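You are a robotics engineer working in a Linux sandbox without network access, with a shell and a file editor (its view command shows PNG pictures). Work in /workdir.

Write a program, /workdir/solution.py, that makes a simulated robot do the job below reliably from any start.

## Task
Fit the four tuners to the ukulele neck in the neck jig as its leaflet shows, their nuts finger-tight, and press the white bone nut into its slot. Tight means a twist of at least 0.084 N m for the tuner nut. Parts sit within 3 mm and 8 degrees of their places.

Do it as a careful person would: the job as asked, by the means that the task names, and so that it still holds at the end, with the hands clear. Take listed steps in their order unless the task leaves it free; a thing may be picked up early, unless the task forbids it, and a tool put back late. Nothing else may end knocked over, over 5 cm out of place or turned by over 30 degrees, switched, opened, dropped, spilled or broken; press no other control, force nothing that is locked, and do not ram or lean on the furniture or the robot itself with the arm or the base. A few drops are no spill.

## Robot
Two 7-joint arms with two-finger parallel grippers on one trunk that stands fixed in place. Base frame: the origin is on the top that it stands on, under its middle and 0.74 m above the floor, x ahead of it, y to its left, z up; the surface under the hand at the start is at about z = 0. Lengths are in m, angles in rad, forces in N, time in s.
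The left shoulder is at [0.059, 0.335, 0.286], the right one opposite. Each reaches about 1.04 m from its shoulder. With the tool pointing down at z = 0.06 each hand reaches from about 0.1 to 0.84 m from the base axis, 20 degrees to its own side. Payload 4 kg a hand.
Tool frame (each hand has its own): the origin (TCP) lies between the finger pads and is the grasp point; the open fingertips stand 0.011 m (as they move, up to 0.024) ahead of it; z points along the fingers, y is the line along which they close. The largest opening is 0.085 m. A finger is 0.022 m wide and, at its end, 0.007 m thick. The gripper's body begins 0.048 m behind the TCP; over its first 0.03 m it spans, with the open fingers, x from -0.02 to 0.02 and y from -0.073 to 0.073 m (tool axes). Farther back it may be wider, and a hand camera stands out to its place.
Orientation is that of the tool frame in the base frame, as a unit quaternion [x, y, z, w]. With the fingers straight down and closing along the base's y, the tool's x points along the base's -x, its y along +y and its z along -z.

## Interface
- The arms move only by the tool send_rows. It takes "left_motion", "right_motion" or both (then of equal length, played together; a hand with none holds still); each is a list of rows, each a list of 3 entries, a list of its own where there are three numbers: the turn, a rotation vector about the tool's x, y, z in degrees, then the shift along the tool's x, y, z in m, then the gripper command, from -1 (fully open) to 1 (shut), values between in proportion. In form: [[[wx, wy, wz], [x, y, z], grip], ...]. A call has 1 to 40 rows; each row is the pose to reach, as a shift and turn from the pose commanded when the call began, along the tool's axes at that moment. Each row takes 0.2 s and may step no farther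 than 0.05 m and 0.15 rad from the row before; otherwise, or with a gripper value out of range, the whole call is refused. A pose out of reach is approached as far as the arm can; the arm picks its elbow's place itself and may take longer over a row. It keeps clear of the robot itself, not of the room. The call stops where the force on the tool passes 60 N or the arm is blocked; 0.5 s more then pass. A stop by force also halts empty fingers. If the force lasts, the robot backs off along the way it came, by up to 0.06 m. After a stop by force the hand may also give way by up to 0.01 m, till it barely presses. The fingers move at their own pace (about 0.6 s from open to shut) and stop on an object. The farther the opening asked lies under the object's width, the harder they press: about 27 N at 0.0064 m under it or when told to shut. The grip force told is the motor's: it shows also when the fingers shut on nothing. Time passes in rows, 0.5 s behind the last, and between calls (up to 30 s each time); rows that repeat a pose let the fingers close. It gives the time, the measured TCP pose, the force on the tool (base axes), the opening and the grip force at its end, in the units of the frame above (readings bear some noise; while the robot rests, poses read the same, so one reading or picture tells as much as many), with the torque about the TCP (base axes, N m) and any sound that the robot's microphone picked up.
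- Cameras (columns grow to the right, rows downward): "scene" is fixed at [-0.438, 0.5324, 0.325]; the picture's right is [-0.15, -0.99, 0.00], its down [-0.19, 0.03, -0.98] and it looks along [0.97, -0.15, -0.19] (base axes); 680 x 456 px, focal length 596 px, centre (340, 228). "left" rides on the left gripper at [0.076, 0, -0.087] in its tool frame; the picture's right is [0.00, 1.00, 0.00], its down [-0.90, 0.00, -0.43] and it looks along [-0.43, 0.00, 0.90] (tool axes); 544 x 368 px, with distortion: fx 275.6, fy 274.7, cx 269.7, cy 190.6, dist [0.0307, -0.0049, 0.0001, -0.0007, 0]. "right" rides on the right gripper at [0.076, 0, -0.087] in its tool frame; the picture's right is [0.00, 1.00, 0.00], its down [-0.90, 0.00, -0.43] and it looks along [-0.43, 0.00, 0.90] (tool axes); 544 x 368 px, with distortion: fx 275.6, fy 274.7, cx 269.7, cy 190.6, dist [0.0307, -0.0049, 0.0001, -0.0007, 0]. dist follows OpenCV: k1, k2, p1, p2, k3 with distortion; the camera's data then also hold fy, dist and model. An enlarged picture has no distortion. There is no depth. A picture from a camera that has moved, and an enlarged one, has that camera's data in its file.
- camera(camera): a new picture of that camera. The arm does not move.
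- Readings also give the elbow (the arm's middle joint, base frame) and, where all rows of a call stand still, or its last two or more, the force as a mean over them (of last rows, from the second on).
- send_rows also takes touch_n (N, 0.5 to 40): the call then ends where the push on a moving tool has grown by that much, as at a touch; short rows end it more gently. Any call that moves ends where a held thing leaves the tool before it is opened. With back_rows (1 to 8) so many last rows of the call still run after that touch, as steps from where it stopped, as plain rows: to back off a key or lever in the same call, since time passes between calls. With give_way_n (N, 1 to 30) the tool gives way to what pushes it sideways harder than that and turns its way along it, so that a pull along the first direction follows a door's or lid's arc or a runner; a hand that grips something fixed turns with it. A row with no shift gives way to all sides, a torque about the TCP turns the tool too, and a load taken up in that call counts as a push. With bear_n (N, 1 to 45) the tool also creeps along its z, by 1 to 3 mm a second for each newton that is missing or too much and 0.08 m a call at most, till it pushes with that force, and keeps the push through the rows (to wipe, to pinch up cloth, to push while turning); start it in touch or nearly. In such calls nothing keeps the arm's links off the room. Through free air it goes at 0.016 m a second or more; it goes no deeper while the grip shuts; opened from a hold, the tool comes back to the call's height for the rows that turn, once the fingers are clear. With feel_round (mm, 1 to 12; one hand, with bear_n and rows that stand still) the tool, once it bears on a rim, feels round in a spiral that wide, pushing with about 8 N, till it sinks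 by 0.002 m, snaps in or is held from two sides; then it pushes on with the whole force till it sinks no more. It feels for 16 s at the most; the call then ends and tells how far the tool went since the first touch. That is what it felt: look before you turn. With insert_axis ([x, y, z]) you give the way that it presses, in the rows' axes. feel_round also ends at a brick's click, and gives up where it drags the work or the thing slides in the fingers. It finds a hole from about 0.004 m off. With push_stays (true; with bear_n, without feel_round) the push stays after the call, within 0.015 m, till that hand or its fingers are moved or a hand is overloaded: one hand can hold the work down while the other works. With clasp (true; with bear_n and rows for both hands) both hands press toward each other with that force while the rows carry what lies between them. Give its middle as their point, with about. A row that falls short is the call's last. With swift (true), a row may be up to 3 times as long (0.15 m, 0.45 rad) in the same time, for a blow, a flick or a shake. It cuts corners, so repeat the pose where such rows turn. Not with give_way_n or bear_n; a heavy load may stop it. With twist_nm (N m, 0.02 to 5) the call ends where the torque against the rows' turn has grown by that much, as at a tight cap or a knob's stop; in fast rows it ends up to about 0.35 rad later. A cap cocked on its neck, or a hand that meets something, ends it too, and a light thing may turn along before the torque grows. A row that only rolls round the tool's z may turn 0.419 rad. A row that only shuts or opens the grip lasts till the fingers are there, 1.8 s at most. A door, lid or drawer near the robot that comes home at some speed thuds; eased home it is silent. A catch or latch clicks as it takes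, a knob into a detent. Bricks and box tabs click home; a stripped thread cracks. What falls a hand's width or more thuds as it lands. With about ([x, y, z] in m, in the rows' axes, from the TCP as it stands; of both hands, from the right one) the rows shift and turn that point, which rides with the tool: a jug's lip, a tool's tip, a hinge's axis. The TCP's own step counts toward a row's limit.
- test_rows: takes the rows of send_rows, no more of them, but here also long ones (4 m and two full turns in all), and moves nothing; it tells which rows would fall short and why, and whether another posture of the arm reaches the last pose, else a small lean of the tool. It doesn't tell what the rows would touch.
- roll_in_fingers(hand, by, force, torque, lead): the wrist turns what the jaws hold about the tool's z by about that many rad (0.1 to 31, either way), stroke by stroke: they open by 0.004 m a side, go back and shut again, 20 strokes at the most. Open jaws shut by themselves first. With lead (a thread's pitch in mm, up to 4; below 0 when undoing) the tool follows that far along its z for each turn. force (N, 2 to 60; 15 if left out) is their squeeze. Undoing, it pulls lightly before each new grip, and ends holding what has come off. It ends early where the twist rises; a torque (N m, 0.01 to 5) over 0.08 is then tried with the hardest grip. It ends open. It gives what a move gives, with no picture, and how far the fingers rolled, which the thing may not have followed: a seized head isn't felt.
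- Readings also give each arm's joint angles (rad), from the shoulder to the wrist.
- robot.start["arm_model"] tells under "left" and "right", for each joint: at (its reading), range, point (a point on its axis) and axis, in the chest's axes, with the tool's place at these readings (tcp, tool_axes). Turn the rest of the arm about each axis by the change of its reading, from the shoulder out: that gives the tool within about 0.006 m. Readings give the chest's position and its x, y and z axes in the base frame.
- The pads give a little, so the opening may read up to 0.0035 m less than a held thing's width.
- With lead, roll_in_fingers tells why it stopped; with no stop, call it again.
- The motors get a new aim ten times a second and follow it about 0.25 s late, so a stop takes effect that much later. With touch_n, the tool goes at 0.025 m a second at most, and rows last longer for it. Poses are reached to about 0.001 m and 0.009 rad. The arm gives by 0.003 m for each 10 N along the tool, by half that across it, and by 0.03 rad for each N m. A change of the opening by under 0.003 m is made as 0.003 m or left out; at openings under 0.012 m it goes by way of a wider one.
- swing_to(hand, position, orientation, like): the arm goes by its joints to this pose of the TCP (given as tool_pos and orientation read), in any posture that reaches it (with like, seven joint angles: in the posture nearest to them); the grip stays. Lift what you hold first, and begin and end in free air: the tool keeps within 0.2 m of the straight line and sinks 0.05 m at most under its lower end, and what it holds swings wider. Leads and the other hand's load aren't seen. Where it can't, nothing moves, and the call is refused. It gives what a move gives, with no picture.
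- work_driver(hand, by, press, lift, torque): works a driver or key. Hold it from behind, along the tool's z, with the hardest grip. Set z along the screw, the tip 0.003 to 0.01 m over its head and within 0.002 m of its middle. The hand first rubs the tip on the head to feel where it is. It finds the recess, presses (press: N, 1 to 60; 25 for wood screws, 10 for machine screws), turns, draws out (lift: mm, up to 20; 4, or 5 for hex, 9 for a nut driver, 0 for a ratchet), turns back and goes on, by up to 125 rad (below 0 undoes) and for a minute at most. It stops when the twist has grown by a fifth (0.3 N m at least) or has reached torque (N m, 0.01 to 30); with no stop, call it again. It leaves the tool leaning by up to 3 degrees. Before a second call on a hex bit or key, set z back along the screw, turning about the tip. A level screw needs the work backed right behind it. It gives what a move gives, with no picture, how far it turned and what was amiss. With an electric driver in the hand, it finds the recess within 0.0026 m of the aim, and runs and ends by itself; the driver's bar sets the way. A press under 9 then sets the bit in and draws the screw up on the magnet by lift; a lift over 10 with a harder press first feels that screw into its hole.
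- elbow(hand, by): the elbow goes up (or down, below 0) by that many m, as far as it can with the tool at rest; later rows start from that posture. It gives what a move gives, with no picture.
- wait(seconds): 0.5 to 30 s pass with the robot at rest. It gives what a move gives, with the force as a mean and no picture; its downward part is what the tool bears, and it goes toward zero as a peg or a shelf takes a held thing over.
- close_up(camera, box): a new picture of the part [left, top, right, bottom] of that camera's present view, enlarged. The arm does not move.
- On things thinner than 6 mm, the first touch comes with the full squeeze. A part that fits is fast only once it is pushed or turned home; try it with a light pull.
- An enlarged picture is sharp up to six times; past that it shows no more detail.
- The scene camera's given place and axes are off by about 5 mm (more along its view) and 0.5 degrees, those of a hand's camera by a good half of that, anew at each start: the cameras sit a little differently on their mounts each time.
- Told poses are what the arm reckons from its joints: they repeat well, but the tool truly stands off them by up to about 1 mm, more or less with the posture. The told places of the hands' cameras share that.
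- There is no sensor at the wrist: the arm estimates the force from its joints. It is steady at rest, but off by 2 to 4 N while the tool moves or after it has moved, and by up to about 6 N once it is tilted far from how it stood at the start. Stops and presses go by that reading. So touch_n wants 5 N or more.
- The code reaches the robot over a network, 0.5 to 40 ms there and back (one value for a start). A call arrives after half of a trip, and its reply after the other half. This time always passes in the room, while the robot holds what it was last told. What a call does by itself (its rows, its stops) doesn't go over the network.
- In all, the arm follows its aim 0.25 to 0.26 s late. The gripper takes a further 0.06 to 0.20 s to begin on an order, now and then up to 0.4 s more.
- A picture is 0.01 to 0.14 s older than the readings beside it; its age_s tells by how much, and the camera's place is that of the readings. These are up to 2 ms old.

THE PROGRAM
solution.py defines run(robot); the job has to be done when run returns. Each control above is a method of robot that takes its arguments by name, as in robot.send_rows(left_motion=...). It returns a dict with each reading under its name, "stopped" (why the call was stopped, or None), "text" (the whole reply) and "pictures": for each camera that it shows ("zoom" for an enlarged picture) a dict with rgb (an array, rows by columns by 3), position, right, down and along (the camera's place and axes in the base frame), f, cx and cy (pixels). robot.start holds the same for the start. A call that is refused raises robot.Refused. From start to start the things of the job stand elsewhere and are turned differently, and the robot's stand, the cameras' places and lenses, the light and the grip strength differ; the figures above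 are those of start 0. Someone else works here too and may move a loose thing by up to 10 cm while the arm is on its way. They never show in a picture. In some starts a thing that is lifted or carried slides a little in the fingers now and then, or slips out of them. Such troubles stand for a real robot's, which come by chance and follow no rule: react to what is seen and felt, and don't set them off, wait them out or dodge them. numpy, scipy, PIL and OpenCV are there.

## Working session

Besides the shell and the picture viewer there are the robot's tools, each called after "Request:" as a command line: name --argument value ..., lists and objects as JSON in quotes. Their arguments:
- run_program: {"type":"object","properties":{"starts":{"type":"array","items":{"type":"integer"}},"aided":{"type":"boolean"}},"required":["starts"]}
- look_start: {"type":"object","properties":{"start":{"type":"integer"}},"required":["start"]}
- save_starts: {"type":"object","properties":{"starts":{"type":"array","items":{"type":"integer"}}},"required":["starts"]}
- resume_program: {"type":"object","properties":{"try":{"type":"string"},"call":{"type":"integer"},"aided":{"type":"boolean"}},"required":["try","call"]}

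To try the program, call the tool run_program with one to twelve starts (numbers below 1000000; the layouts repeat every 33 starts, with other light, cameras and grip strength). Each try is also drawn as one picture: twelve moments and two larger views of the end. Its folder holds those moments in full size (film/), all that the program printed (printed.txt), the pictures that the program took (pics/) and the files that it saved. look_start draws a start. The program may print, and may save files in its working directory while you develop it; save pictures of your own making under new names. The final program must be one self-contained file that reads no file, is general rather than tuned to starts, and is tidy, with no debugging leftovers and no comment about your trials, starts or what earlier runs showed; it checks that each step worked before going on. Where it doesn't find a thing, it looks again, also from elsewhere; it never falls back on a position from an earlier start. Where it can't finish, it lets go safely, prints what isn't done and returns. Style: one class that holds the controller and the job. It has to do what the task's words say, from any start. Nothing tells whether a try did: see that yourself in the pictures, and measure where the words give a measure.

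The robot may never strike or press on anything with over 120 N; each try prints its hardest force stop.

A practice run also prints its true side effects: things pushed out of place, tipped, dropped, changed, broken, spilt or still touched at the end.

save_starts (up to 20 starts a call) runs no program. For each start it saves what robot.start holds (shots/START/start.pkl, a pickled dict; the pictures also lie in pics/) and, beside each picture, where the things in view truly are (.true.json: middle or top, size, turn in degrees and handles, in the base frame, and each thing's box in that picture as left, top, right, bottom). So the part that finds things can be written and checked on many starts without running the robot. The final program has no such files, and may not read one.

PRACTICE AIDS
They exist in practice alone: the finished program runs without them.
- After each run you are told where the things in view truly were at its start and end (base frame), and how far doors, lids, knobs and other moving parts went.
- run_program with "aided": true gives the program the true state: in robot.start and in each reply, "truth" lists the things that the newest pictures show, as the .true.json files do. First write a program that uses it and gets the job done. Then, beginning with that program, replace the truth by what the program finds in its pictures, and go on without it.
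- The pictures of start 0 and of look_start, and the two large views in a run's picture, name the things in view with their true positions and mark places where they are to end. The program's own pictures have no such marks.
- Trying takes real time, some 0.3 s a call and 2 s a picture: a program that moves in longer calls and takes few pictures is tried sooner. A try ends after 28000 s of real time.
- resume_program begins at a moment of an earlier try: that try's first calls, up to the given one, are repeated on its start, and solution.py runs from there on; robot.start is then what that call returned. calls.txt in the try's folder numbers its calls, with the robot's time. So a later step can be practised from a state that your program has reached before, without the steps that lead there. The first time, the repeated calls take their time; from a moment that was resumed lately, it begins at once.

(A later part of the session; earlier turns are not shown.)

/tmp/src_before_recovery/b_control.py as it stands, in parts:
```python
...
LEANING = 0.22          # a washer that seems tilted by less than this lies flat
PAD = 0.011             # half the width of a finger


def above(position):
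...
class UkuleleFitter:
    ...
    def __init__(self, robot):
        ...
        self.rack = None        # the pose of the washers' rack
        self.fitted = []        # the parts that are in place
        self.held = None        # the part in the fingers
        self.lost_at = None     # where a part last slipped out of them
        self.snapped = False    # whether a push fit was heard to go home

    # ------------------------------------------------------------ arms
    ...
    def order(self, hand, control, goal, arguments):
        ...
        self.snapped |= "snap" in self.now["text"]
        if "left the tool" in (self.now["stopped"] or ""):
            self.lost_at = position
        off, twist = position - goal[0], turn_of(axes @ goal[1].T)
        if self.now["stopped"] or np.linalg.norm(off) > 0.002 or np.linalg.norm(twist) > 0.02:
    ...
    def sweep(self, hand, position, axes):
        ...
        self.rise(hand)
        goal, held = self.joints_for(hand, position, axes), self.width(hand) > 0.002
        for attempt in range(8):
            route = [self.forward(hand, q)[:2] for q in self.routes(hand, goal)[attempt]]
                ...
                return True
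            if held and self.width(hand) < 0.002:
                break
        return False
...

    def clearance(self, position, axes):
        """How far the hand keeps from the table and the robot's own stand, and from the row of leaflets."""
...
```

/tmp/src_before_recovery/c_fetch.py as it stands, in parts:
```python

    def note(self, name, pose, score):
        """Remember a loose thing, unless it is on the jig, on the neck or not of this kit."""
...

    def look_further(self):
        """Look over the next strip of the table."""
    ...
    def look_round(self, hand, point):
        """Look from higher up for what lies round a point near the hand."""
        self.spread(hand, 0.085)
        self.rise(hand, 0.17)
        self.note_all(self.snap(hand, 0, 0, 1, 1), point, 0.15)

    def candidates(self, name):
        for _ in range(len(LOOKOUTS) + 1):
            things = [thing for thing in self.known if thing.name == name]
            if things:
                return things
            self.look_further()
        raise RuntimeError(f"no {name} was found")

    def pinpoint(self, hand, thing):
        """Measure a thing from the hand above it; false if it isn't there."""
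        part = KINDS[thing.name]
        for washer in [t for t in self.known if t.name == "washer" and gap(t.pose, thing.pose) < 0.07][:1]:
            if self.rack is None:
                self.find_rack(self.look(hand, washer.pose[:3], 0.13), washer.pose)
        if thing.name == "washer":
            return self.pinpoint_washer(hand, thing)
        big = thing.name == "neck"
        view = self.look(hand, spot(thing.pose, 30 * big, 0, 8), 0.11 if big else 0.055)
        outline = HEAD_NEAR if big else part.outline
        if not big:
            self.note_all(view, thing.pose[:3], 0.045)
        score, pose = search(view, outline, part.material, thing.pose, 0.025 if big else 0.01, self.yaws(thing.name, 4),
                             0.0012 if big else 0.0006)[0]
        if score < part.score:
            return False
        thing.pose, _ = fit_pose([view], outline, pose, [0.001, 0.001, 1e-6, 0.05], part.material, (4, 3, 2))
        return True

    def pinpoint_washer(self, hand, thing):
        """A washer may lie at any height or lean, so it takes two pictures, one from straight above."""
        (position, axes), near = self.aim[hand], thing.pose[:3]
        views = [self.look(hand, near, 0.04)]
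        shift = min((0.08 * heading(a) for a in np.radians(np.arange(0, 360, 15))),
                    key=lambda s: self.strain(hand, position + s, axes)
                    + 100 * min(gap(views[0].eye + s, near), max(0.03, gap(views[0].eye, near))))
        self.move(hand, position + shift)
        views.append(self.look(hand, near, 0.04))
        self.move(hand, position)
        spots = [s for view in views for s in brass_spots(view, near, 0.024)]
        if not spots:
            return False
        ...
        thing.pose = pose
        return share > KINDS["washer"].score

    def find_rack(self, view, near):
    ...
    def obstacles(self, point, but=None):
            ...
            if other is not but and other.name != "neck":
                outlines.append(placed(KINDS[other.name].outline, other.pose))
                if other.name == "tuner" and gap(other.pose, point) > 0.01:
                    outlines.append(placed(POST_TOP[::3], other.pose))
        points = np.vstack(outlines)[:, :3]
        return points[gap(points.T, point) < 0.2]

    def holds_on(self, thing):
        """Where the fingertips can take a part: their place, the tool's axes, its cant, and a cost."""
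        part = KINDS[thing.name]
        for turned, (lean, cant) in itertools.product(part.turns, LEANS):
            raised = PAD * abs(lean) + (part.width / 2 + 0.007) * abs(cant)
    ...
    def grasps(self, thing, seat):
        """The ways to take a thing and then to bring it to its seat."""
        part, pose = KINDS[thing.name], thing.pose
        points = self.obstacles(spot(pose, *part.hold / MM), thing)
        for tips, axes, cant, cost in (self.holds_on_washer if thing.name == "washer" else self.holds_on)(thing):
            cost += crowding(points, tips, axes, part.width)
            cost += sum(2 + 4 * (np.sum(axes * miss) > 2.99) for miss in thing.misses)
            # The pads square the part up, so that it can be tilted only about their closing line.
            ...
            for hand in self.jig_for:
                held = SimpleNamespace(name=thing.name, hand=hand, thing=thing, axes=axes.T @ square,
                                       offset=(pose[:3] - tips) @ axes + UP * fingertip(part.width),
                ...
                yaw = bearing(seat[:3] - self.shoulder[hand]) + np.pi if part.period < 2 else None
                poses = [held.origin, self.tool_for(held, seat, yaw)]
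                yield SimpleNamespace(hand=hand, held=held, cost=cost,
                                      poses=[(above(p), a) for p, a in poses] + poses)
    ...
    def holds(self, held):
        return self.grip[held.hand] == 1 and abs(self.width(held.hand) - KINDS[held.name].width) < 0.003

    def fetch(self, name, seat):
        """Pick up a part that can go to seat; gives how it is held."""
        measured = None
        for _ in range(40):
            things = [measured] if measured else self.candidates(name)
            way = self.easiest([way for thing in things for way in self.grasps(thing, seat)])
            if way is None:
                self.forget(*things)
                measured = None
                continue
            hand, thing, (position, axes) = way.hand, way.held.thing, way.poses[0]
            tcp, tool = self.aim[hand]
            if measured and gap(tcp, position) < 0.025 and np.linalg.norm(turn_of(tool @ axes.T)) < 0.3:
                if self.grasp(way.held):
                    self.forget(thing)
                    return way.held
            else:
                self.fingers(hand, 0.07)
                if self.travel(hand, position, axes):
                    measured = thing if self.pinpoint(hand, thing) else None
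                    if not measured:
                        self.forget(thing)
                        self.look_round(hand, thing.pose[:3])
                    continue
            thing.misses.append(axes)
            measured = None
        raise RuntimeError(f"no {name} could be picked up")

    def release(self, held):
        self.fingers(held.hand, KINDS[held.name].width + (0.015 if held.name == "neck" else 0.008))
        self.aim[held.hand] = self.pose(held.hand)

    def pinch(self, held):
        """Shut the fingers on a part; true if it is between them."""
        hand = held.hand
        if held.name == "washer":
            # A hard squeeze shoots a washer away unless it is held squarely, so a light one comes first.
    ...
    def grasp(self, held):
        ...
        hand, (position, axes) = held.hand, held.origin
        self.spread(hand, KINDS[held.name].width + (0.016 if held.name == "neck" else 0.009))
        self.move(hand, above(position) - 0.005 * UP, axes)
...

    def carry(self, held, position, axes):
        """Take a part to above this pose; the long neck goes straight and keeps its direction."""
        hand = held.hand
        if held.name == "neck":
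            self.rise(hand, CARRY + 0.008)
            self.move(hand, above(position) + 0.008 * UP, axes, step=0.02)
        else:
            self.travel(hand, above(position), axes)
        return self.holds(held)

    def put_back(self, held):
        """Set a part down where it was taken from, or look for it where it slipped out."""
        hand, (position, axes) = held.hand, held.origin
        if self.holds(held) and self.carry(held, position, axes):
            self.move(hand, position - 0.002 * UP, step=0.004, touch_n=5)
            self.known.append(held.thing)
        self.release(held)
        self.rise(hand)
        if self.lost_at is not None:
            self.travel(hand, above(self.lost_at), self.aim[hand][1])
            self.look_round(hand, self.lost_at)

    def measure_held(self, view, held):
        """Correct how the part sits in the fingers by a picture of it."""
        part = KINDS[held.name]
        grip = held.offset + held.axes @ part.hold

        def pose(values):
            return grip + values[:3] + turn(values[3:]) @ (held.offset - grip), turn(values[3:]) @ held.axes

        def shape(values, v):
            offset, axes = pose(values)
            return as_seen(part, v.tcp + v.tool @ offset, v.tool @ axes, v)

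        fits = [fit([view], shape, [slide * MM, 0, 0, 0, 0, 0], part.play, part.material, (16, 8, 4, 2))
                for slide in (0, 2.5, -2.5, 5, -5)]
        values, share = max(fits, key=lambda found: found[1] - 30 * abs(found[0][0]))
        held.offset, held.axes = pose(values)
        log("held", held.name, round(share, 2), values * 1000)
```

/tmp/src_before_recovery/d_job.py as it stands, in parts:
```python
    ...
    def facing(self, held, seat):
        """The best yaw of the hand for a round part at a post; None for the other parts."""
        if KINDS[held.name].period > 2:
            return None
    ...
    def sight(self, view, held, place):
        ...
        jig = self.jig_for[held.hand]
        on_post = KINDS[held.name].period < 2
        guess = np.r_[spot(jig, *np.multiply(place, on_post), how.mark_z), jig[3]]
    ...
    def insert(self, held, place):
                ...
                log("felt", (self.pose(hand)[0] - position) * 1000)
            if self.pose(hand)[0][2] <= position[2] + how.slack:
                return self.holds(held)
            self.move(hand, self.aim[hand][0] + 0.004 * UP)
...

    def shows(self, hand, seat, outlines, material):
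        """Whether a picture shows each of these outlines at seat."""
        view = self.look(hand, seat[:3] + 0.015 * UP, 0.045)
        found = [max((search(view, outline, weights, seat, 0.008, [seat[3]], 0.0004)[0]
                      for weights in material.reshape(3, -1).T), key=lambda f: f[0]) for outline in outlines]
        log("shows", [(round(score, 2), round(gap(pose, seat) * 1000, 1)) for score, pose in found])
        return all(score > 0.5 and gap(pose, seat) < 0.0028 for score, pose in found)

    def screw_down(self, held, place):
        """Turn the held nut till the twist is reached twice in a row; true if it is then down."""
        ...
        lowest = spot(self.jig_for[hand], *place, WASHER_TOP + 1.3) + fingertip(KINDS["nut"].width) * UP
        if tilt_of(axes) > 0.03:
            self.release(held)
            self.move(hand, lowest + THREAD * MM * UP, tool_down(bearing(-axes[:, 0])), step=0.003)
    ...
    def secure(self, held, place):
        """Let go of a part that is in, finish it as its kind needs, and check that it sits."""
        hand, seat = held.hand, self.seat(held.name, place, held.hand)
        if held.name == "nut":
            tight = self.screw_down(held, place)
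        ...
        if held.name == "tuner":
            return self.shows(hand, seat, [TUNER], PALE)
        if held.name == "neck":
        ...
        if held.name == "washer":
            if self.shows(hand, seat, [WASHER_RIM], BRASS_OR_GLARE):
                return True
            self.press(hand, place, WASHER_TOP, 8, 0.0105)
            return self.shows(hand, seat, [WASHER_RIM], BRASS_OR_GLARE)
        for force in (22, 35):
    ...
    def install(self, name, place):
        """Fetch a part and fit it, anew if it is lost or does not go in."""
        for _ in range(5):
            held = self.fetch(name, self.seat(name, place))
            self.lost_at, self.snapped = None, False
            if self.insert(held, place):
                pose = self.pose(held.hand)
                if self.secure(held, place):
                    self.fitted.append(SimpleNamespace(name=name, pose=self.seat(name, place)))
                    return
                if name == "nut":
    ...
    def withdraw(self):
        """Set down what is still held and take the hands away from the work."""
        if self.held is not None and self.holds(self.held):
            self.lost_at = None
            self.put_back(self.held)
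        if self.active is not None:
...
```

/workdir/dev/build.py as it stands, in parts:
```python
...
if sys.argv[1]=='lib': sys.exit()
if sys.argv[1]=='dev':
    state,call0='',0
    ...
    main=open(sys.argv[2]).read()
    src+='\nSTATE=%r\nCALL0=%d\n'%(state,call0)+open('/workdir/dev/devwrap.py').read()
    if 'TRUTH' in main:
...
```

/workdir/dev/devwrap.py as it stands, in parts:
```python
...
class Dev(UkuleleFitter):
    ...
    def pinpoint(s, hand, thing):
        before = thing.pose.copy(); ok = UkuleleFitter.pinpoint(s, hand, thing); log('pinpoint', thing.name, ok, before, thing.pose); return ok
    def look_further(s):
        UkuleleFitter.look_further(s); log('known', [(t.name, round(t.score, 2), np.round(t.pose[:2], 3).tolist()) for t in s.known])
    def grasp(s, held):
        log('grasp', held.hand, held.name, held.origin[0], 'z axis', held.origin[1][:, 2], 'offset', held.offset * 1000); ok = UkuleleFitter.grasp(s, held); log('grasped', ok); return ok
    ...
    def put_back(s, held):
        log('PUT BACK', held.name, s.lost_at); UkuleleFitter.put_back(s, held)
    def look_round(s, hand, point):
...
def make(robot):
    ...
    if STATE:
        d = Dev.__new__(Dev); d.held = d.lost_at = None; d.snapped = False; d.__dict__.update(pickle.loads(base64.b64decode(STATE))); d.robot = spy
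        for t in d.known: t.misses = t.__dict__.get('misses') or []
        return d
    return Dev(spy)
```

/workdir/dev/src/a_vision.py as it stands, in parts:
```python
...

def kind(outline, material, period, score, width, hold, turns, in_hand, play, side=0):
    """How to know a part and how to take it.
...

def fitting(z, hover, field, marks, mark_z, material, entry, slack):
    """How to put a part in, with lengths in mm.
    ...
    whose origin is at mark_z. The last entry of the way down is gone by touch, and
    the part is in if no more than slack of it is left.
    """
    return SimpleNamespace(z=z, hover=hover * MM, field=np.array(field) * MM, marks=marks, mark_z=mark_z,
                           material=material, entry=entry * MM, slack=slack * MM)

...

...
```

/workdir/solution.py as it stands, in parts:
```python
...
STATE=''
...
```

View /workdir/dev/m.png

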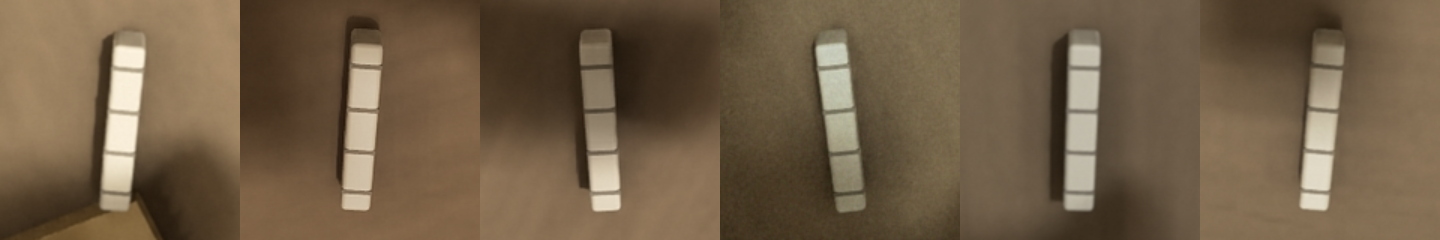

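```bash
cd /workdir; cat > /tmp/e.py <<'E'
import sys; sys.path.insert(0,'dev')
from ed import edit
s=open('dev/src/a_vision.py').read()
a=s.index('def kind('); b=s.index('def fitting(')
s=s[:a]+'''def kind(name, outline, material, period, score, width, hold, turns, in_hand=None, play=0, side=0):
    """How to know a part and how to take it.

    It looks the same every period degrees, and is sure from this score on. It is
    width wide between the pads, the fingertips come to its point hold, and the
    hand may be turned against it by any of turns. The camera then sees in_hand of
    it, and it may sit off by play: mm along the tool's axes, then mrad about them.
    So much of its side looks just like its top.
    """
    return SimpleNamespace(name=name, outline=outline, material=material, period=np.radians(period), score=score,
                           width=width * MM, hold=np.array(hold) * MM, turns=np.radians(turns), ready=True,
                           in_hand=in_hand, play=np.array(play) * MM + 1e-6, side=side * MM)


def awkward(name, roll, tilt, period, score, width, hold, turns=(180,)):
    """A part that is turned about its z by roll degrees, then tipped toward x, and must be set down anew."""
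    axes = turn([0, np.radians(tilt), 0]) @ turn(UP * np.radians(roll))
    drop = (np.vstack(SOLIDS[name]) @ axes[2]).min()
    solids = [solid @ axes.T - drop * UP for solid in SOLIDS[name]]
    part = kind(name, silhouette(solids), PALE, period, score, width, hold, turns)
    part.ready, part.tilt, part.corners = False, tilt, np.vstack(solids)
    return part


KINDS = {part.name: part for part in (
    kind("tuner", TUNER, PALE, 360, 0.62, 22, (0, 0, 4), (0, 180), TUNER_ENDS, (2, 0, 0.1, 0, 2, 0)),
    kind("neck", HEAD, ORANGE, 360, 0.62, 36, (95, 0, 4), (0,), HEAD_NEAR, (2, 0.2, 0.2, 2, 20, 20)),
    kind("washer", WASHER, BRASS_OR_GLARE, 10, 0.5, 16, (0, 0, 0), range(0, 360, 6), WASHER,
         (2, 0.1, 0.3, 5, 30, 0), side=1.6),
    kind("nut", NUT, PALE, 60, 0.8, 13, (0, 0, 1), range(0, 360, 60), NUT, (2, 0.1, 0, 0, 0, 0)),
    kind("bone nut", BONE, PALE, 180, 0.84, 6, (0, 0, 5), (90, 270), BONE, (2, 0, 0, 0, 0, 0), side=9.7))}
FALLEN = [awkward("tuner", 180, 96, 360, 0.6, 8, (27, 0, 0.7)),
          awkward("tuner", 90, 97, 360, 0.6, 8, (27, 0, 0.7)),
          awkward("tuner", -90, 97, 360, 0.6, 8, (27, 0, 0.7)),
          awkward("tuner", 0, 130, 360, 0.6, 22, (6, 0, 14)),
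          awkward("nut", 30, 90, 180, 0.8, 14, (8, 0, 1)),
          awkward("bone nut", 0, 90, 180, 0.8, 36, (11, 0, 0.7))]
UPSIDE_DOWN = awkward("bone nut", 0, 180, 180, 1, 36, (7, 0, 3))
BY_THE_POST = awkward("tuner", 0, 0, 360, 1, 8, (0, 0, 22), range(0, 360, 30))


'''+s[b:]
open('dev/src/a_vision.py','w').write(s)
edit('a_vision.py',[
('''def fitting(z, hover, field, marks, mark_z, material, entry, slack):''','''def fitting(z, hover, field, marks, mark_z, material, entry, slack, rim):'''),
("    the part is in if no more than slack of it is left.\n","    the part is in if no more than slack of it is left. It then shows the outline rim.\n"),
("entry=entry * MM, slack=slack * MM)","entry=entry * MM, slack=slack * MM, rim=rim)"),
("PLY, 7, 2.3)","PLY, 7, 2.3, TUNER)"),("PINE, 34, 26)","PINE, 34, 26, HEAD_RIM)"),("PALE, 22, 2)","PALE, 22, 2, WASHER_RIM)"),
("PALE, 13, 2.5)","PALE, 13, 2.5, NUT_RIM)"),("ORANGE, 7, 2.4)","ORANGE, 7, 2.4, BONE)"),
('''def edge_points(view''','''def grooved(view, pose, x, z):
    """Whether the strings' grooves cross the line along a bone nut through its point x, z."""
    def shade(shifts):
        points = np.array([[spot(pose, x, y + shift, z) for y in GROOVES] for shift in shifts])
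        return ndimage.map_coordinates(view.rgb.sum(2), project(view, points).T[::-1], order=1)

    return np.median(shade(np.linspace(-1, 1, 9)).min(1) / shade([-2, 2]).min(1)) < 0.86


def edge_points(view'''),
])
edit('b_control.py',[
('''        self.fitted = []        # the parts that are in place
''','''        self.dismissed = []     # things that a close look did not find
        self.dropped = set()    # the kinds of part that may lie anywhere and anyhow
        self.vacated = []       # places on the table that parts were taken from
        self.fitted = []        # the parts that are in place
'''),
("PAD = 0.011             # half the width of a finger\n","PAD = 0.011             # half the width of a finger\nRIGHTING = 1.25         # how far the hand leans to stand a fallen part up\n"),
('''        goal, held = self.joints_for(hand, position, axes), self.width(hand) > 0.002
''','''        goal, lost_at = self.joints_for(hand, position, axes), self.lost_at
'''),
('''            if held and self.width(hand) < 0.002:
''','''            if self.lost_at is not lost_at:
'''),
])
s=open('dev/src/c_fetch.py').read()
a=s.index('    def note(self'); b=s.index('    def look_further(')
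s=s[:a]+'''    def is_loose(self, name, pose):
        """Whether a part seen at this pose can be a loose one of this kit that lies on something."""
        x, y = self.on_jig(pose[:3])[:2]
        if not (-0.47 < x < 0.4 and -0.32 < y < 0.42):
            return False
        if name == "neck":
            return True
        if any(thing.name == name and gap(thing.pose, pose) < 0.014 for thing in self.fitted + self.dismissed):
            return False
        if name == "washer" and name not in self.dropped:
            return not (-0.069 < x < 0.32 and abs(y) < 0.063)
        slack = 0.016 if name == "washer" else 0.004
        return any(abs(max(self.levels(pose, margin)) - pose[2]) < slack for margin in (-0.003, 0.003))

    def note(self, part, pose, score):
        """Remember a loose thing."""
        if not self.is_loose(part.name, pose):
            return
        apart = {"neck": 0.3, "tuner": 0.02}.get(part.name, 0.014)
        twins = [t for t in self.known if t.name == part.name and gap(t.pose, pose) < apart]
        if not twins:
            self.known.append(SimpleNamespace(name=part.name, part=part, pose=pose, score=score, misses=[]))
        elif score >= twins[0].score - 0.05 * (part is twins[0].part):
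            twins[0].part, twins[0].pose, twins[0].score = part, pose, score

    def forget(self, *things):
        self.known = [thing for thing in self.known if not any(thing is gone for gone in things)]

    def forms(self, name):
        """The ways that a part may lie."""
        return [KINDS[name]] + [part for part in FALLEN if part.name == name and name in self.dropped]

    def yaws(self, part, step):
        """The ways that a loose part may be turned; the neck lies about along the jig."""
        if part.name == "neck":
            return self.jig[3] + np.radians(np.arange(-90, 91, step))
        return np.arange(0, part.period - 0.01, np.radians(step))

    def note_all(self, view, centre, radius):
        """Remember every loose part that a picture shows round centre."""
        if radius > 0.1 and not any(thing.name == "neck" for thing in self.fitted):
            score, pose = search(view, HEAD, ORANGE, centre * [1, 1, 0], radius, self.yaws(KINDS["neck"], 6), 0.0025)[0]
            if score > KINDS["neck"].score:
                self.note(KINDS["neck"], pose, score)
        for name in {name for name, _ in self.steps()[len(self.fitted):]} - {"neck"}:
            levels = self.levels(centre, radius) if name in self.dropped else [0.0]
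            for part, z in itertools.product(self.forms(name), np.unique(np.round(levels, 3))):
                if name == "washer":
                    found = [(1.0, pose) for pose in brass_spots(view, np.r_[centre[:2], max(z, 0.012)], radius)]
                else:
                    found = search(view, part.outline, PALE, np.r_[centre[:2], z], radius, self.yaws(part, 12), 0.0012, 6)
                for score, pose in found:
                    if score > part.score:
                        self.note(part, pose, score)

'''+s[b:]
a=s.index('    def candidates('); b=s.index('    def pinpoint_washer(')
s=s[:a]+'''    def candidates(self, name):
        """The known things of a kind, after looking further if some are missing; those on the jig go first."""
        needed = sum(step[0] == name for step in self.steps()[len(self.fitted):])
        for looks in range(2 * len(LOOKOUTS) + 1):
            things = [thing for thing in self.known if thing.name == name]
            if len(things) >= needed or things and self.lookouts >= len(LOOKOUTS):
                return [thing for thing in things if self.is_on_jig(thing.pose)] or things
            if looks == len(LOOKOUTS):
                self.dropped.add(name)
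            self.look_further()
        raise RuntimeError(f"no {name} was found")

    def pinpoint(self, hand, thing):
        """Measure a thing from the hand above it; false if it isn't there."""
        for washer in [t for t in self.known if t.name == "washer" and gap(t.pose, thing.pose) < 0.07][:1]:
            if self.rack is None:
                self.find_rack(self.look(hand, washer.pose[:3], 0.13), washer.pose)
        if thing.name == "washer":
            return self.pinpoint_washer(hand, thing)
        if thing.name == "neck":
            return self.pinpoint_neck(hand, thing)
        view = self.look(hand, spot(thing.pose, 0, 0, 8), 0.055)
        self.note_all(view, thing.pose[:3], 0.045)
        found = [(*search(view, part.outline, PALE, thing.pose, 0.01, self.yaws(part, 4), 0.0006)[0], part)
                 for part in self.forms(thing.name)]
        log("forms", [round(f[0], 2) for f in found])
        score, pose, part = max(found, key=lambda f: f[0] - f[2].score)
        if score < part.score:
            return False
        pose = fit_pose([view], part.outline, pose, [0.001, 0.001, 1e-6, 0.05], PALE, (4, 3, 2))[0]
        if thing.name == "bone nut" and thing.name in self.dropped:
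            part, pose = bone_lies(view, part, pose)
        thing.part, thing.pose = part, pose
        return True

    def pinpoint_neck(self, hand, thing):
        view = self.look(hand, spot(thing.pose, 30, 0, 8), 0.11)
        score, pose = search(view, HEAD_NEAR, ORANGE, thing.pose, 0.025, self.yaws(thing.part, 4), 0.0012)[0]
        thing.pose = fit_pose([view], HEAD_NEAR, pose, [0.001, 0.001, 1e-6, 0.05], ORANGE, (4, 3, 2))[0]
        return score > thing.part.score

'''+s[b:]
open('dev/src/c_fetch.py','w').write(s)
edit('a_vision.py',[('''def edge_points(view''','''def bone_lies(view, part, pose):
    """How a bone nut really lies, told by its grooves, as (part, pose)."""
    if part.ready:
        return part if grooved(view, pose, 0, 10) else UPSIDE_DOWN, pose
    flipped = np.r_[spot(pose, 10, 0, 0), pose[3] + np.pi]
    facing, averted = (pose, flipped) if (view.eye - pose[:3]) @ heading(pose[3]) > 0 else (flipped, pose)
    return part, facing if grooved(view, facing, 10, 3) else averted


def edge_points(view''')])
edit('b_control.py',[('''    def clearance(self''','''    def is_on_jig(self, pose):
        x, y = self.on_jig(pose[:3])[:2]
        return -0.069 < x < 0.32 and abs(y) < (0.063 if x < 0.069 else 0.039)

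    def clearance(self''')])
edit('c_fetch.py',[
("            return not (-0.069 < x < 0.32 and abs(y) < 0.063)\n","            return not self.is_on_jig(pose)\n"),
('''        return share > KINDS["washer"].score
''','''        return share > thing.part.score and self.is_loose("washer", pose)
'''),
("placed(KINDS[other.name].outline, other.pose))\n                if other.name == \"tuner\" and","placed(other.part.outline, other.pose))\n                if other.part is KINDS[\"tuner\"] and"),
("        return points[gap(points.T, point) < 0.2]","        return points[gap(points.T, point) < 0.35]"),
('''    def holds_on(self, thing):
        """Where the fingertips can take a part: their place, the tool's axes, its cant, and a cost."""
        part = KINDS[thing.name]
''','''    def holds_on(self, thing, part):
        """Where the fingertips can take a part: their place, the tool's axes, its cant, and a cost."""
        if part.name == "washer":
            yield from self.holds_on_washer(thing)
            return
'''),
('''        part, pose = KINDS[thing.name], thing.pose
        points = self.obstacles(spot(pose, *part.hold / MM), thing)
        for tips, axes, cant, cost in (self.holds_on_washer if thing.name == "washer" else self.holds_on)(thing):
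            cost += crowding(points, tips, axes, part.width)
''','''        yield from self.grasps_as(thing, thing.part, seat, 0 if thing.part.ready else 40)
        if thing.part is KINDS["tuner"]:
            yield from self.grasps_as(thing, BY_THE_POST, seat, 25 - 6 * len(thing.misses))

    def grasps_as(self, thing, part, seat, extra):
        pose = thing.pose
        points = self.obstacles(spot(pose, *part.hold / MM), thing)
        for tips, axes, cant, cost in self.holds_on(thing, part):
            cost += extra + crowding(points, tips, axes, part.width)
'''),
("held = SimpleNamespace(name=thing.name, hand=hand, thing=thing, axes=axes.T @ square,","held = SimpleNamespace(name=thing.name, part=part, hand=hand, thing=thing, axes=axes.T @ square,"),
("                poses = [held.origin, self.tool_for(held, seat, yaw)]\n","                poses = [held.origin] + [self.tool_for(held, seat, yaw)] * part.ready\n"),
("abs(self.width(held.hand) - KINDS[held.name].width) < 0.003","abs(self.width(held.hand) - held.part.width) < 0.003"),
("        self.fingers(held.hand, KINDS[held.name].width + (0.015","        self.fingers(held.hand, held.part.width + (0.015"),
("        self.spread(hand, KINDS[held.name].width + (0.016","        self.spread(hand, held.part.width + (0.016"),
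('''        part = KINDS[held.name]
        grip = held''','''        part = held.part
        grip = held'''),
])
s=open('dev/src/c_fetch.py').read()
a=s.index('    def fetch('); b=s.index('    def release(')
s=s[:a]+'''    def fetch(self, name, seat):
        """Pick up a part that can go to seat; gives how it is held."""
        measured, self.dismissed = None, []
        for _ in range(50):
            things = [measured] if measured else self.candidates(name)
            way = self.easiest([way for thing in things for way in self.grasps(thing, seat)])
            if way is None:
                self.dismiss(*things)
                measured = None
                continue
            held, (position, axes) = way.held, way.poses[0]
            hand, thing, (tcp, tool) = way.hand, held.thing, self.aim[way.hand]
            if measured and gap(tcp, position) < 0.025 and np.linalg.norm(turn_of(tool @ axes.T)) < 0.3:
                measured = None
                if not self.grasp(held):
                    thing.misses.append(axes)
                    self.dropped.add(name)
                    continue
                self.forget(thing)
                self.vacated += [thing.pose[:3]] * (thing.pose[2] == 0 and name != "neck")
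                if held.part.ready:
                    return held
                self.set_right(held)
                continue
            self.fingers(hand, 0.07)
            measured = None
            if not self.travel(hand, position, axes):
                thing.misses.append(axes)
            elif self.pinpoint(hand, thing):
                measured = thing
            else:
                self.dismiss(thing)
                self.look_round(hand, thing.pose[:3])
        raise RuntimeError(f"no {name} could be picked up")

'''+s[b:]
a=s.index('    def carry('); b=s.index('    def measure_held(')
s=s[:a]+'''    def carry(self, held, position, axes):
        """Take a part to above this pose; the long neck goes straight and keeps its direction."""
        hand = held.hand
        if held.name != "neck":
            return self.travel(hand, above(position), axes) and self.holds(held)
        self.rise(hand, CARRY + 0.008)
        return self.move(hand, above(position) + 0.008 * UP, axes, step=0.02) and self.holds(held)

    def set_down(self, held, position, axes):
        """Let go of a part with the tool at this pose, or look for it where it slipped out."""
        hand = held.hand
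        if self.holds(held) and not self.carry(held, position, axes) and self.holds(held):
            raise RuntimeError(f"the {held.name} could not be carried on")
        for _ in range(3):
            if self.holds(held) and self.pose(hand)[0][2] > position[2] + 0.003:
                self.move(hand, position - 0.002 * UP, step=0.004, touch_n=5)
        slipped = not self.holds(held)
        self.release(held)
        if slipped:
            self.dropped.add(held.name)
            place = self.pose(hand)[0] if self.lost_at is None else self.lost_at
            self.move(hand, above(place))
            self.look_round(hand, place)
        self.rise(hand)
        return not slipped

    def put_back(self, held):
        if self.set_down(held, *held.origin):
            self.known.append(held.thing)

    def set_right(self, held):
        """Take a part that can't be fitted as it is held to a free place, and stand it up there."""
        part, ways = held.part, []
        corners = held.offset + part.corners @ held.axes.T
        for place in self.vacated:
            points = self.obstacles(place)
            cost = (10 * gap(place, held.origin[0]) + 1000 * max(0, 0.045 - gap(points.T, place).min())
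                    + 300 * max(0, 0.16 - min(gap(place, p) for p in (self.chest, *self.shoulder.values()))))
            for yaw in np.radians(np.arange(0, 360, 30)):
                axes = tool_down(yaw, -RIGHTING) if part.tilt else turn(yaw * UP) @ held.origin[1]
                ahead = fingertip(part.width) * axes[:, 2]
                position = (place - axes @ corners.mean(0)) * [1, 1, 0]
                position[2] = -min(lowest(ahead, axes), *corners @ axes[2])
                ways.append(SimpleNamespace(hand=held.hand, poses=[(above(position), axes), (position, axes)],
                                            cost=cost + crowding(points, position + ahead, axes, 0.03), place=place))
        way = self.easiest(ways)
        if way is None:
            raise RuntimeError(f"there is no room to stand a {held.name} up")
        log("EV right", held.name, part.tilt, way.place, round(way.cost))
        if self.set_down(held, *way.poses[1]):
            self.note(KINDS[held.name], np.r_[way.place, 0], 0)
        self.dropped.add(held.name)

'''+s[b:]
open('dev/src/c_fetch.py','w').write(s)
edit('c_fetch.py',[('''    def forms(self''','''    def dismiss(self, *things):
        self.forget(*things)
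        self.dismissed += things

    def forms(self''')])
edit('d_job.py',[
("        if KINDS[held.name].period > 2:","        if held.part.period > 2:"),
("on_post = KINDS[held.name].period < 2","on_post = held.part.period < 2"),
('''    def shows(self, hand, seat, outlines, material):
        """Whether a picture shows each of these outlines at seat."""
        view = self.look(hand, seat[:3] + 0.015 * UP, 0.045)
        found = [max((search(view, outline, weights, seat, 0.008, [seat[3]], 0.0004)[0]
                      for weights in material.reshape(3, -1).T), key=lambda f: f[0]) for outline in outlines]
        log("shows", [(round(score, 2), round(gap(pose, seat) * 1000, 1)) for score, pose in found])
        return all(score > 0.5 and gap(pose, seat) < 0.0028 for score, pose in found)
''','''    def shows(self, hand, name, place):
        """Whether a picture from the hand above shows a part in its place."""
        seat, part = self.seat(name, place, hand), KINDS[name]
        view = self.look(hand, seat[:3] + 0.015 * UP, 0.09 if name == "neck" else 0.045)
        yaws = self.yaws(part, 6) if name == "nut" else [seat[3]]
        score, pose = max((search(view, FITTINGS[name].rim, weights, seat, 0.008, yaws, 0.0004)[0]
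                           for weights in part.material.reshape(3, -1).T), key=lambda found: found[0])
        log("shows", round(score, 2), round(gap(pose, seat) * 1000, 1))
        return score > 0.5 and gap(pose, seat) < 0.0028
'''),
("        hand, seat = held.hand, self.seat(held.name, place, held.hand)\n        if held.name == \"nut\":","        hand = held.hand\n        if held.name == \"nut\":"),
("self.shows(hand, seat, [TUNER], PALE)","self.shows(hand, held.name, place)"),
("            if self.shows(hand, seat, [WASHER_RIM], BRASS_OR_GLARE):","            if self.shows(hand, held.name, place):"),
("            return self.shows(hand, seat, [WASHER_RIM], BRASS_OR_GLARE)","            return self.shows(hand, held.name, place)"),
("        if tilt_of(axes) > 0.03:\n","        if tilt_of(axes) > 0.03 or not self.holds(held):\n"),
('''            if self.insert(held, place):
                pose = self.pose(held.hand)
                if self.secure(held, place):
                    self.fitted.append(SimpleNamespace(name=name, pose=self.seat(name, place)))
''','''            if self.insert(held, place) or self.fell_in(held, place):
                pose = self.pose(held.hand)
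                if self.secure(held, place):
                    self.fitted.append(SimpleNamespace(name=name, part=held.part, pose=self.seat(name, place)))
'''),
('''    def screw_down(self''','''    def fell_in(self, held, place):
        """Whether a part that slipped out of the fingers above its place has dropped into it."""
        hand, seat = held.hand, self.seat(held.name, place, held.hand)
        if self.holds(held) or gap(self.pose(hand)[0] + self.pose(hand)[1] @ held.offset, seat) > 0.01:
            return False
        self.release(held)
        self.rise(hand)
        return self.shows(hand, held.name, place)

    def screw_down(self'''),
])
edit('/workdir/dev/devwrap.py',[
("[(t.name, round(t.score, 2), np.round(t.pose[:2], 3).tolist()) for t in s.known])\n    def grasp","s.brief())\n    def brief(s):\n        return ' '.join('%s%s:%.2f(%.3f,%.3f,%.0f)' % (t.name[:2], '' if t.part.ready else t.part.tilt, t.score, *t.pose[:2], t.pose[2] * 1000) for t in s.known)\n    def grasp"),
("[(t.name, round(t.score, 2), np.round(t.pose[:2], 3).tolist()) for t in s.known])\n    def withdraw","s.brief())\n    def withdraw"),
("        for t in d.known: t.misses = t.__dict__.get('misses') or []\n","""        for k, b in dict(dismissed=[], dropped=set(), vacated=[]).items(): d.__dict__.setdefault(k, b)
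        for t in d.known + d.fitted:
            p = t.__dict__.get('part')
            t.part = KINDS[t.name] if p is None or p.ready else [q for q in FALLEN + [UPSIDE_DOWN] if q.outline.shape == p.outline.shape and np.allclose(q.outline, p.outline)][0]
"""),
("log('pinpoint', thing.name, ok, before, thing.pose)","log('pinpoint', thing.name, ok, before, thing.pose, '' if thing.part.ready else thing.part.tilt)"),
])
edit('/workdir/dev/build.py',[("if sys.argv[1]=='dev':","if sys.argv[1]=='final': src=''.join(l for l in src.splitlines(True) if not l.lstrip().startswith('log('))\nif sys.argv[1]=='dev':")])
E
python3 /tmp/e.py; python3 dev/build.py final; python3 -m pyflakes solution.py 2>&1 | head; grep -n "lost_at" dev/src/*.py
```

```text
python3.13: No module named pyflakes
dev/src/b_control.py:70:        self.lost_at = None     # where a part last slipped out of them
dev/src/b_control.py:118:            self.lost_at = position
dev/src/b_control.py:206:        goal, lost_at = self.joints_for(hand, position, axes), self.lost_at
dev/src/b_control.py:211:            if self.lost_at is not lost_at:
dev/src/c_fetch.py:331:            place = self.pose(hand)[0] if self.lost_at is None else self.lost_at
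dev/src/d_job.py:160:            self.lost_at, self.snapped = None, False
dev/src/d_job.py:190:            self.lost_at = None
```

```bash
cd /workdir; cat > /tmp/e.py <<'E'
import sys; sys.path.insert(0,'dev')
from ed import edit
edit('b_control.py',[
("        self.lost_at = None     # where a part last slipped out of them\n",""),
('''        if "left the tool" in (self.now["stopped"] or ""):
            self.lost_at = position
''',''),
('''        self.rise(hand)
        goal, lost_at = self.joints_for(hand, position, axes), self.lost_at
        for attempt in range(8):
''','''        goal, loaded = self.joints_for(hand, position, axes), self.holds(self.held)
        self.rise(hand)
        for attempt in range(8):
            if loaded and not self.holds(self.held):
                break
'''),
('''            if self.lost_at is not lost_at:
                break
''',''),
("        self.held = None        # the part in the fingers\n","        self.held = None        # the part that was last picked up\n"),
])
edit('c_fetch.py',[
("for thing in self.fitted + self.dismissed):","for thing in self.fitted):"),
('''        if not self.is_loose(part.name, pose):
            return
        apart = {"neck": 0.3, "tuner": 0.02}.get(part.name, 0.014)
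        twins = [t for t in self.known if t.name == part.name and gap(t.pose, pose) < apart]
        if not twins:
            self.known.append(SimpleNamespace(name=part.name, part=part, pose=pose, score=score, misses=[]))
''','''        apart = {"neck": 0.3, "tuner": 0.02}.get(part.name, 0.014)
        twins, doubts = ([t for t in things if t.name == part.name and gap(t.pose, pose) < apart]
                         for things in (self.known, self.dismissed))
        if len(doubts) > 1 or not self.is_loose(part.name, pose):
            return
        if not twins:
            self.known.append(SimpleNamespace(name=part.name, part=part, pose=pose, score=score,
                                              misses=[miss for t in doubts for miss in t.misses]))
'''),
('''        """Remember a loose thing."""''','''        """Remember a loose thing, unless two close looks have not found it there."""'''),
('''        self.spread(hand, 0.085)
        self.rise(hand, 0.17)
''','''        axes = self.aim[hand][1]
        self.spread(hand, 0.085)
        self.rise(hand, 0.17)
        if tilt_of(axes) > 0.5:
            self.travel(hand, self.aim[hand][0], tool_down(bearing(-axes[:, 0])))
'''),
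("        return self.grip[held.hand] == 1 and abs(","        return held is not None and self.grip[held.hand] == 1 and abs("),
("(thing.pose[2] == 0 and name != \"neck\")","int(thing.pose[2] < 0.003 and name != \"neck\")"),
('''            if not self.travel(hand, position, axes):
                thing.misses.append(axes)
            elif self.pinpoint(hand, thing):
                measured = thing
            else:
                self.dismiss(thing)
''','''            arrived = self.travel(hand, position, axes)
            if arrived and self.pinpoint(hand, thing):
                measured = thing
                continue
            thing.misses.append(axes)
            if arrived:
                self.dismiss(thing)
'''),
])
s=open('dev/src/c_fetch.py').read()
a=s.index('    def set_down('); b=s.index('    def set_right(')
s=s[:a]+'''    def set_down(self, held, position, axes):
        """Let go of a part with the tool at this pose; if it didn't get there, look where it lies."""
        hand = held.hand
        arrived = self.holds(held) and self.carry(held, position, axes)
        goal = position if arrived else np.r_[self.pose(hand)[0][:2], position[2]]
        for _ in range(3):
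            if self.holds(held) and self.pose(hand)[0][2] > goal[2] + 0.003:
                self.move(hand, goal - 0.002 * UP, step=0.004, touch_n=5)
        arrived = arrived and self.holds(held)
        self.release(held)
        self.rise(hand)
        if not arrived:
            self.dropped.add(held.name)
            self.look_round(hand, goal)
        return arrived

    def put_back(self, held):
        if self.set_down(held, *held.origin):
            held.thing.misses.append(held.origin[1])
            self.known.append(held.thing)

'''+s[b:]
open('dev/src/c_fetch.py','w').write(s)
edit('d_job.py',[
("            self.lost_at, self.snapped = None, False\n","            self.snapped = False\n"),
("        if self.held is not None and self.holds(self.held):\n            self.lost_at = None\n","        if self.holds(self.held):\n"),
("        for _ in range(5):\n            held","        for _ in range(8):\n            held"),
('''            if self.pose(hand)[0][2] <= position[2] + how.slack:
''','''            if self.pose(hand)[0][2] <= position[2] + how.slack or not self.holds(held):
'''),
])
edit('/workdir/dev/devwrap.py',[("log('PUT BACK', held.name, s.lost_at)","log('PUT BACK', held.name)"),("d.held = d.lost_at = None","d.held = None"),
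("        for t in d.known + d.fitted:","        d.held = None\n        for t in d.known + d.fitted:")])
E
python3 /tmp/e.py; cat > dev/m9.py <<'E'
# drop parts on purpose and let the program recover
def drop(d, held, lean, cant, z, where=None):
    h = held.hand; p, a = d.aim[h]
    if where is not None: d.travel(h, above(where), a); p = d.aim[h][0]
    if lean or cant:
        out = bearing(p - d.shoulder[h])
        b = turn(heading(out + np.pi / 2) * 0) @ a @ turn([cant, lean, 0])
        d.travel(h, np.r_[p[:2], 0.12], b)
    d.move(h, np.r_[p[:2], z]); d.fingers(h, 0.06); d.rise(h, 0.1)
    d.put_back(held)
def run(robot):
    d = make(robot)
    try:
        if not STATE:
            d.find_jig()
            for hand in reversed(HANDS):
                if gap(d.shoulder[hand], d.jig) < 0.68: d.calibrate(hand)
            for _ in range(3): d.look_further()
        for name, tilts in PLAN:
            seat = d.seat(name, SLOT if name == 'bone nut' else POSTS[0])
            d.steps = lambda: [(name, 0)]
            held = d.fetch(name, seat)
            for lean, cant, z in tilts:
                log('EV drop', name, lean, cant); drop(d, held, lean, cant, z)
                near = [t for t in d.known if t.name == name and gap(t.pose, held.origin[0]) < 0.1]
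                others = [t for t in d.known if t.name == name and not any(t is n for n in near)]
                d.forget(*others); d.dropped.add(name)
                held = d.fetch(name, seat); d.known += others
            d.put_back(held)
    except Exception: log(traceback.format_exc()); raise
Dev.save = lambda s, tag: None
PLAN = [('nut', [(0, 0, 0.092), (1.2, 0, 0.05), (-1.3, 0, 0.06)]),
        ('bone nut', [(0, 0, 0.092), (0, 0.8, 0.07), (0, -0.8, 0.09)]),
        ('tuner', [(0, 0, 0.092), (-1.1, 0, 0.07), (0, 1.0, 0.08), (0, -1.0, 0.08), (1.0, 0, 0.1)])]
E
python3 dev/build.py dev dev/m9.py
```

```text
(no output)
```

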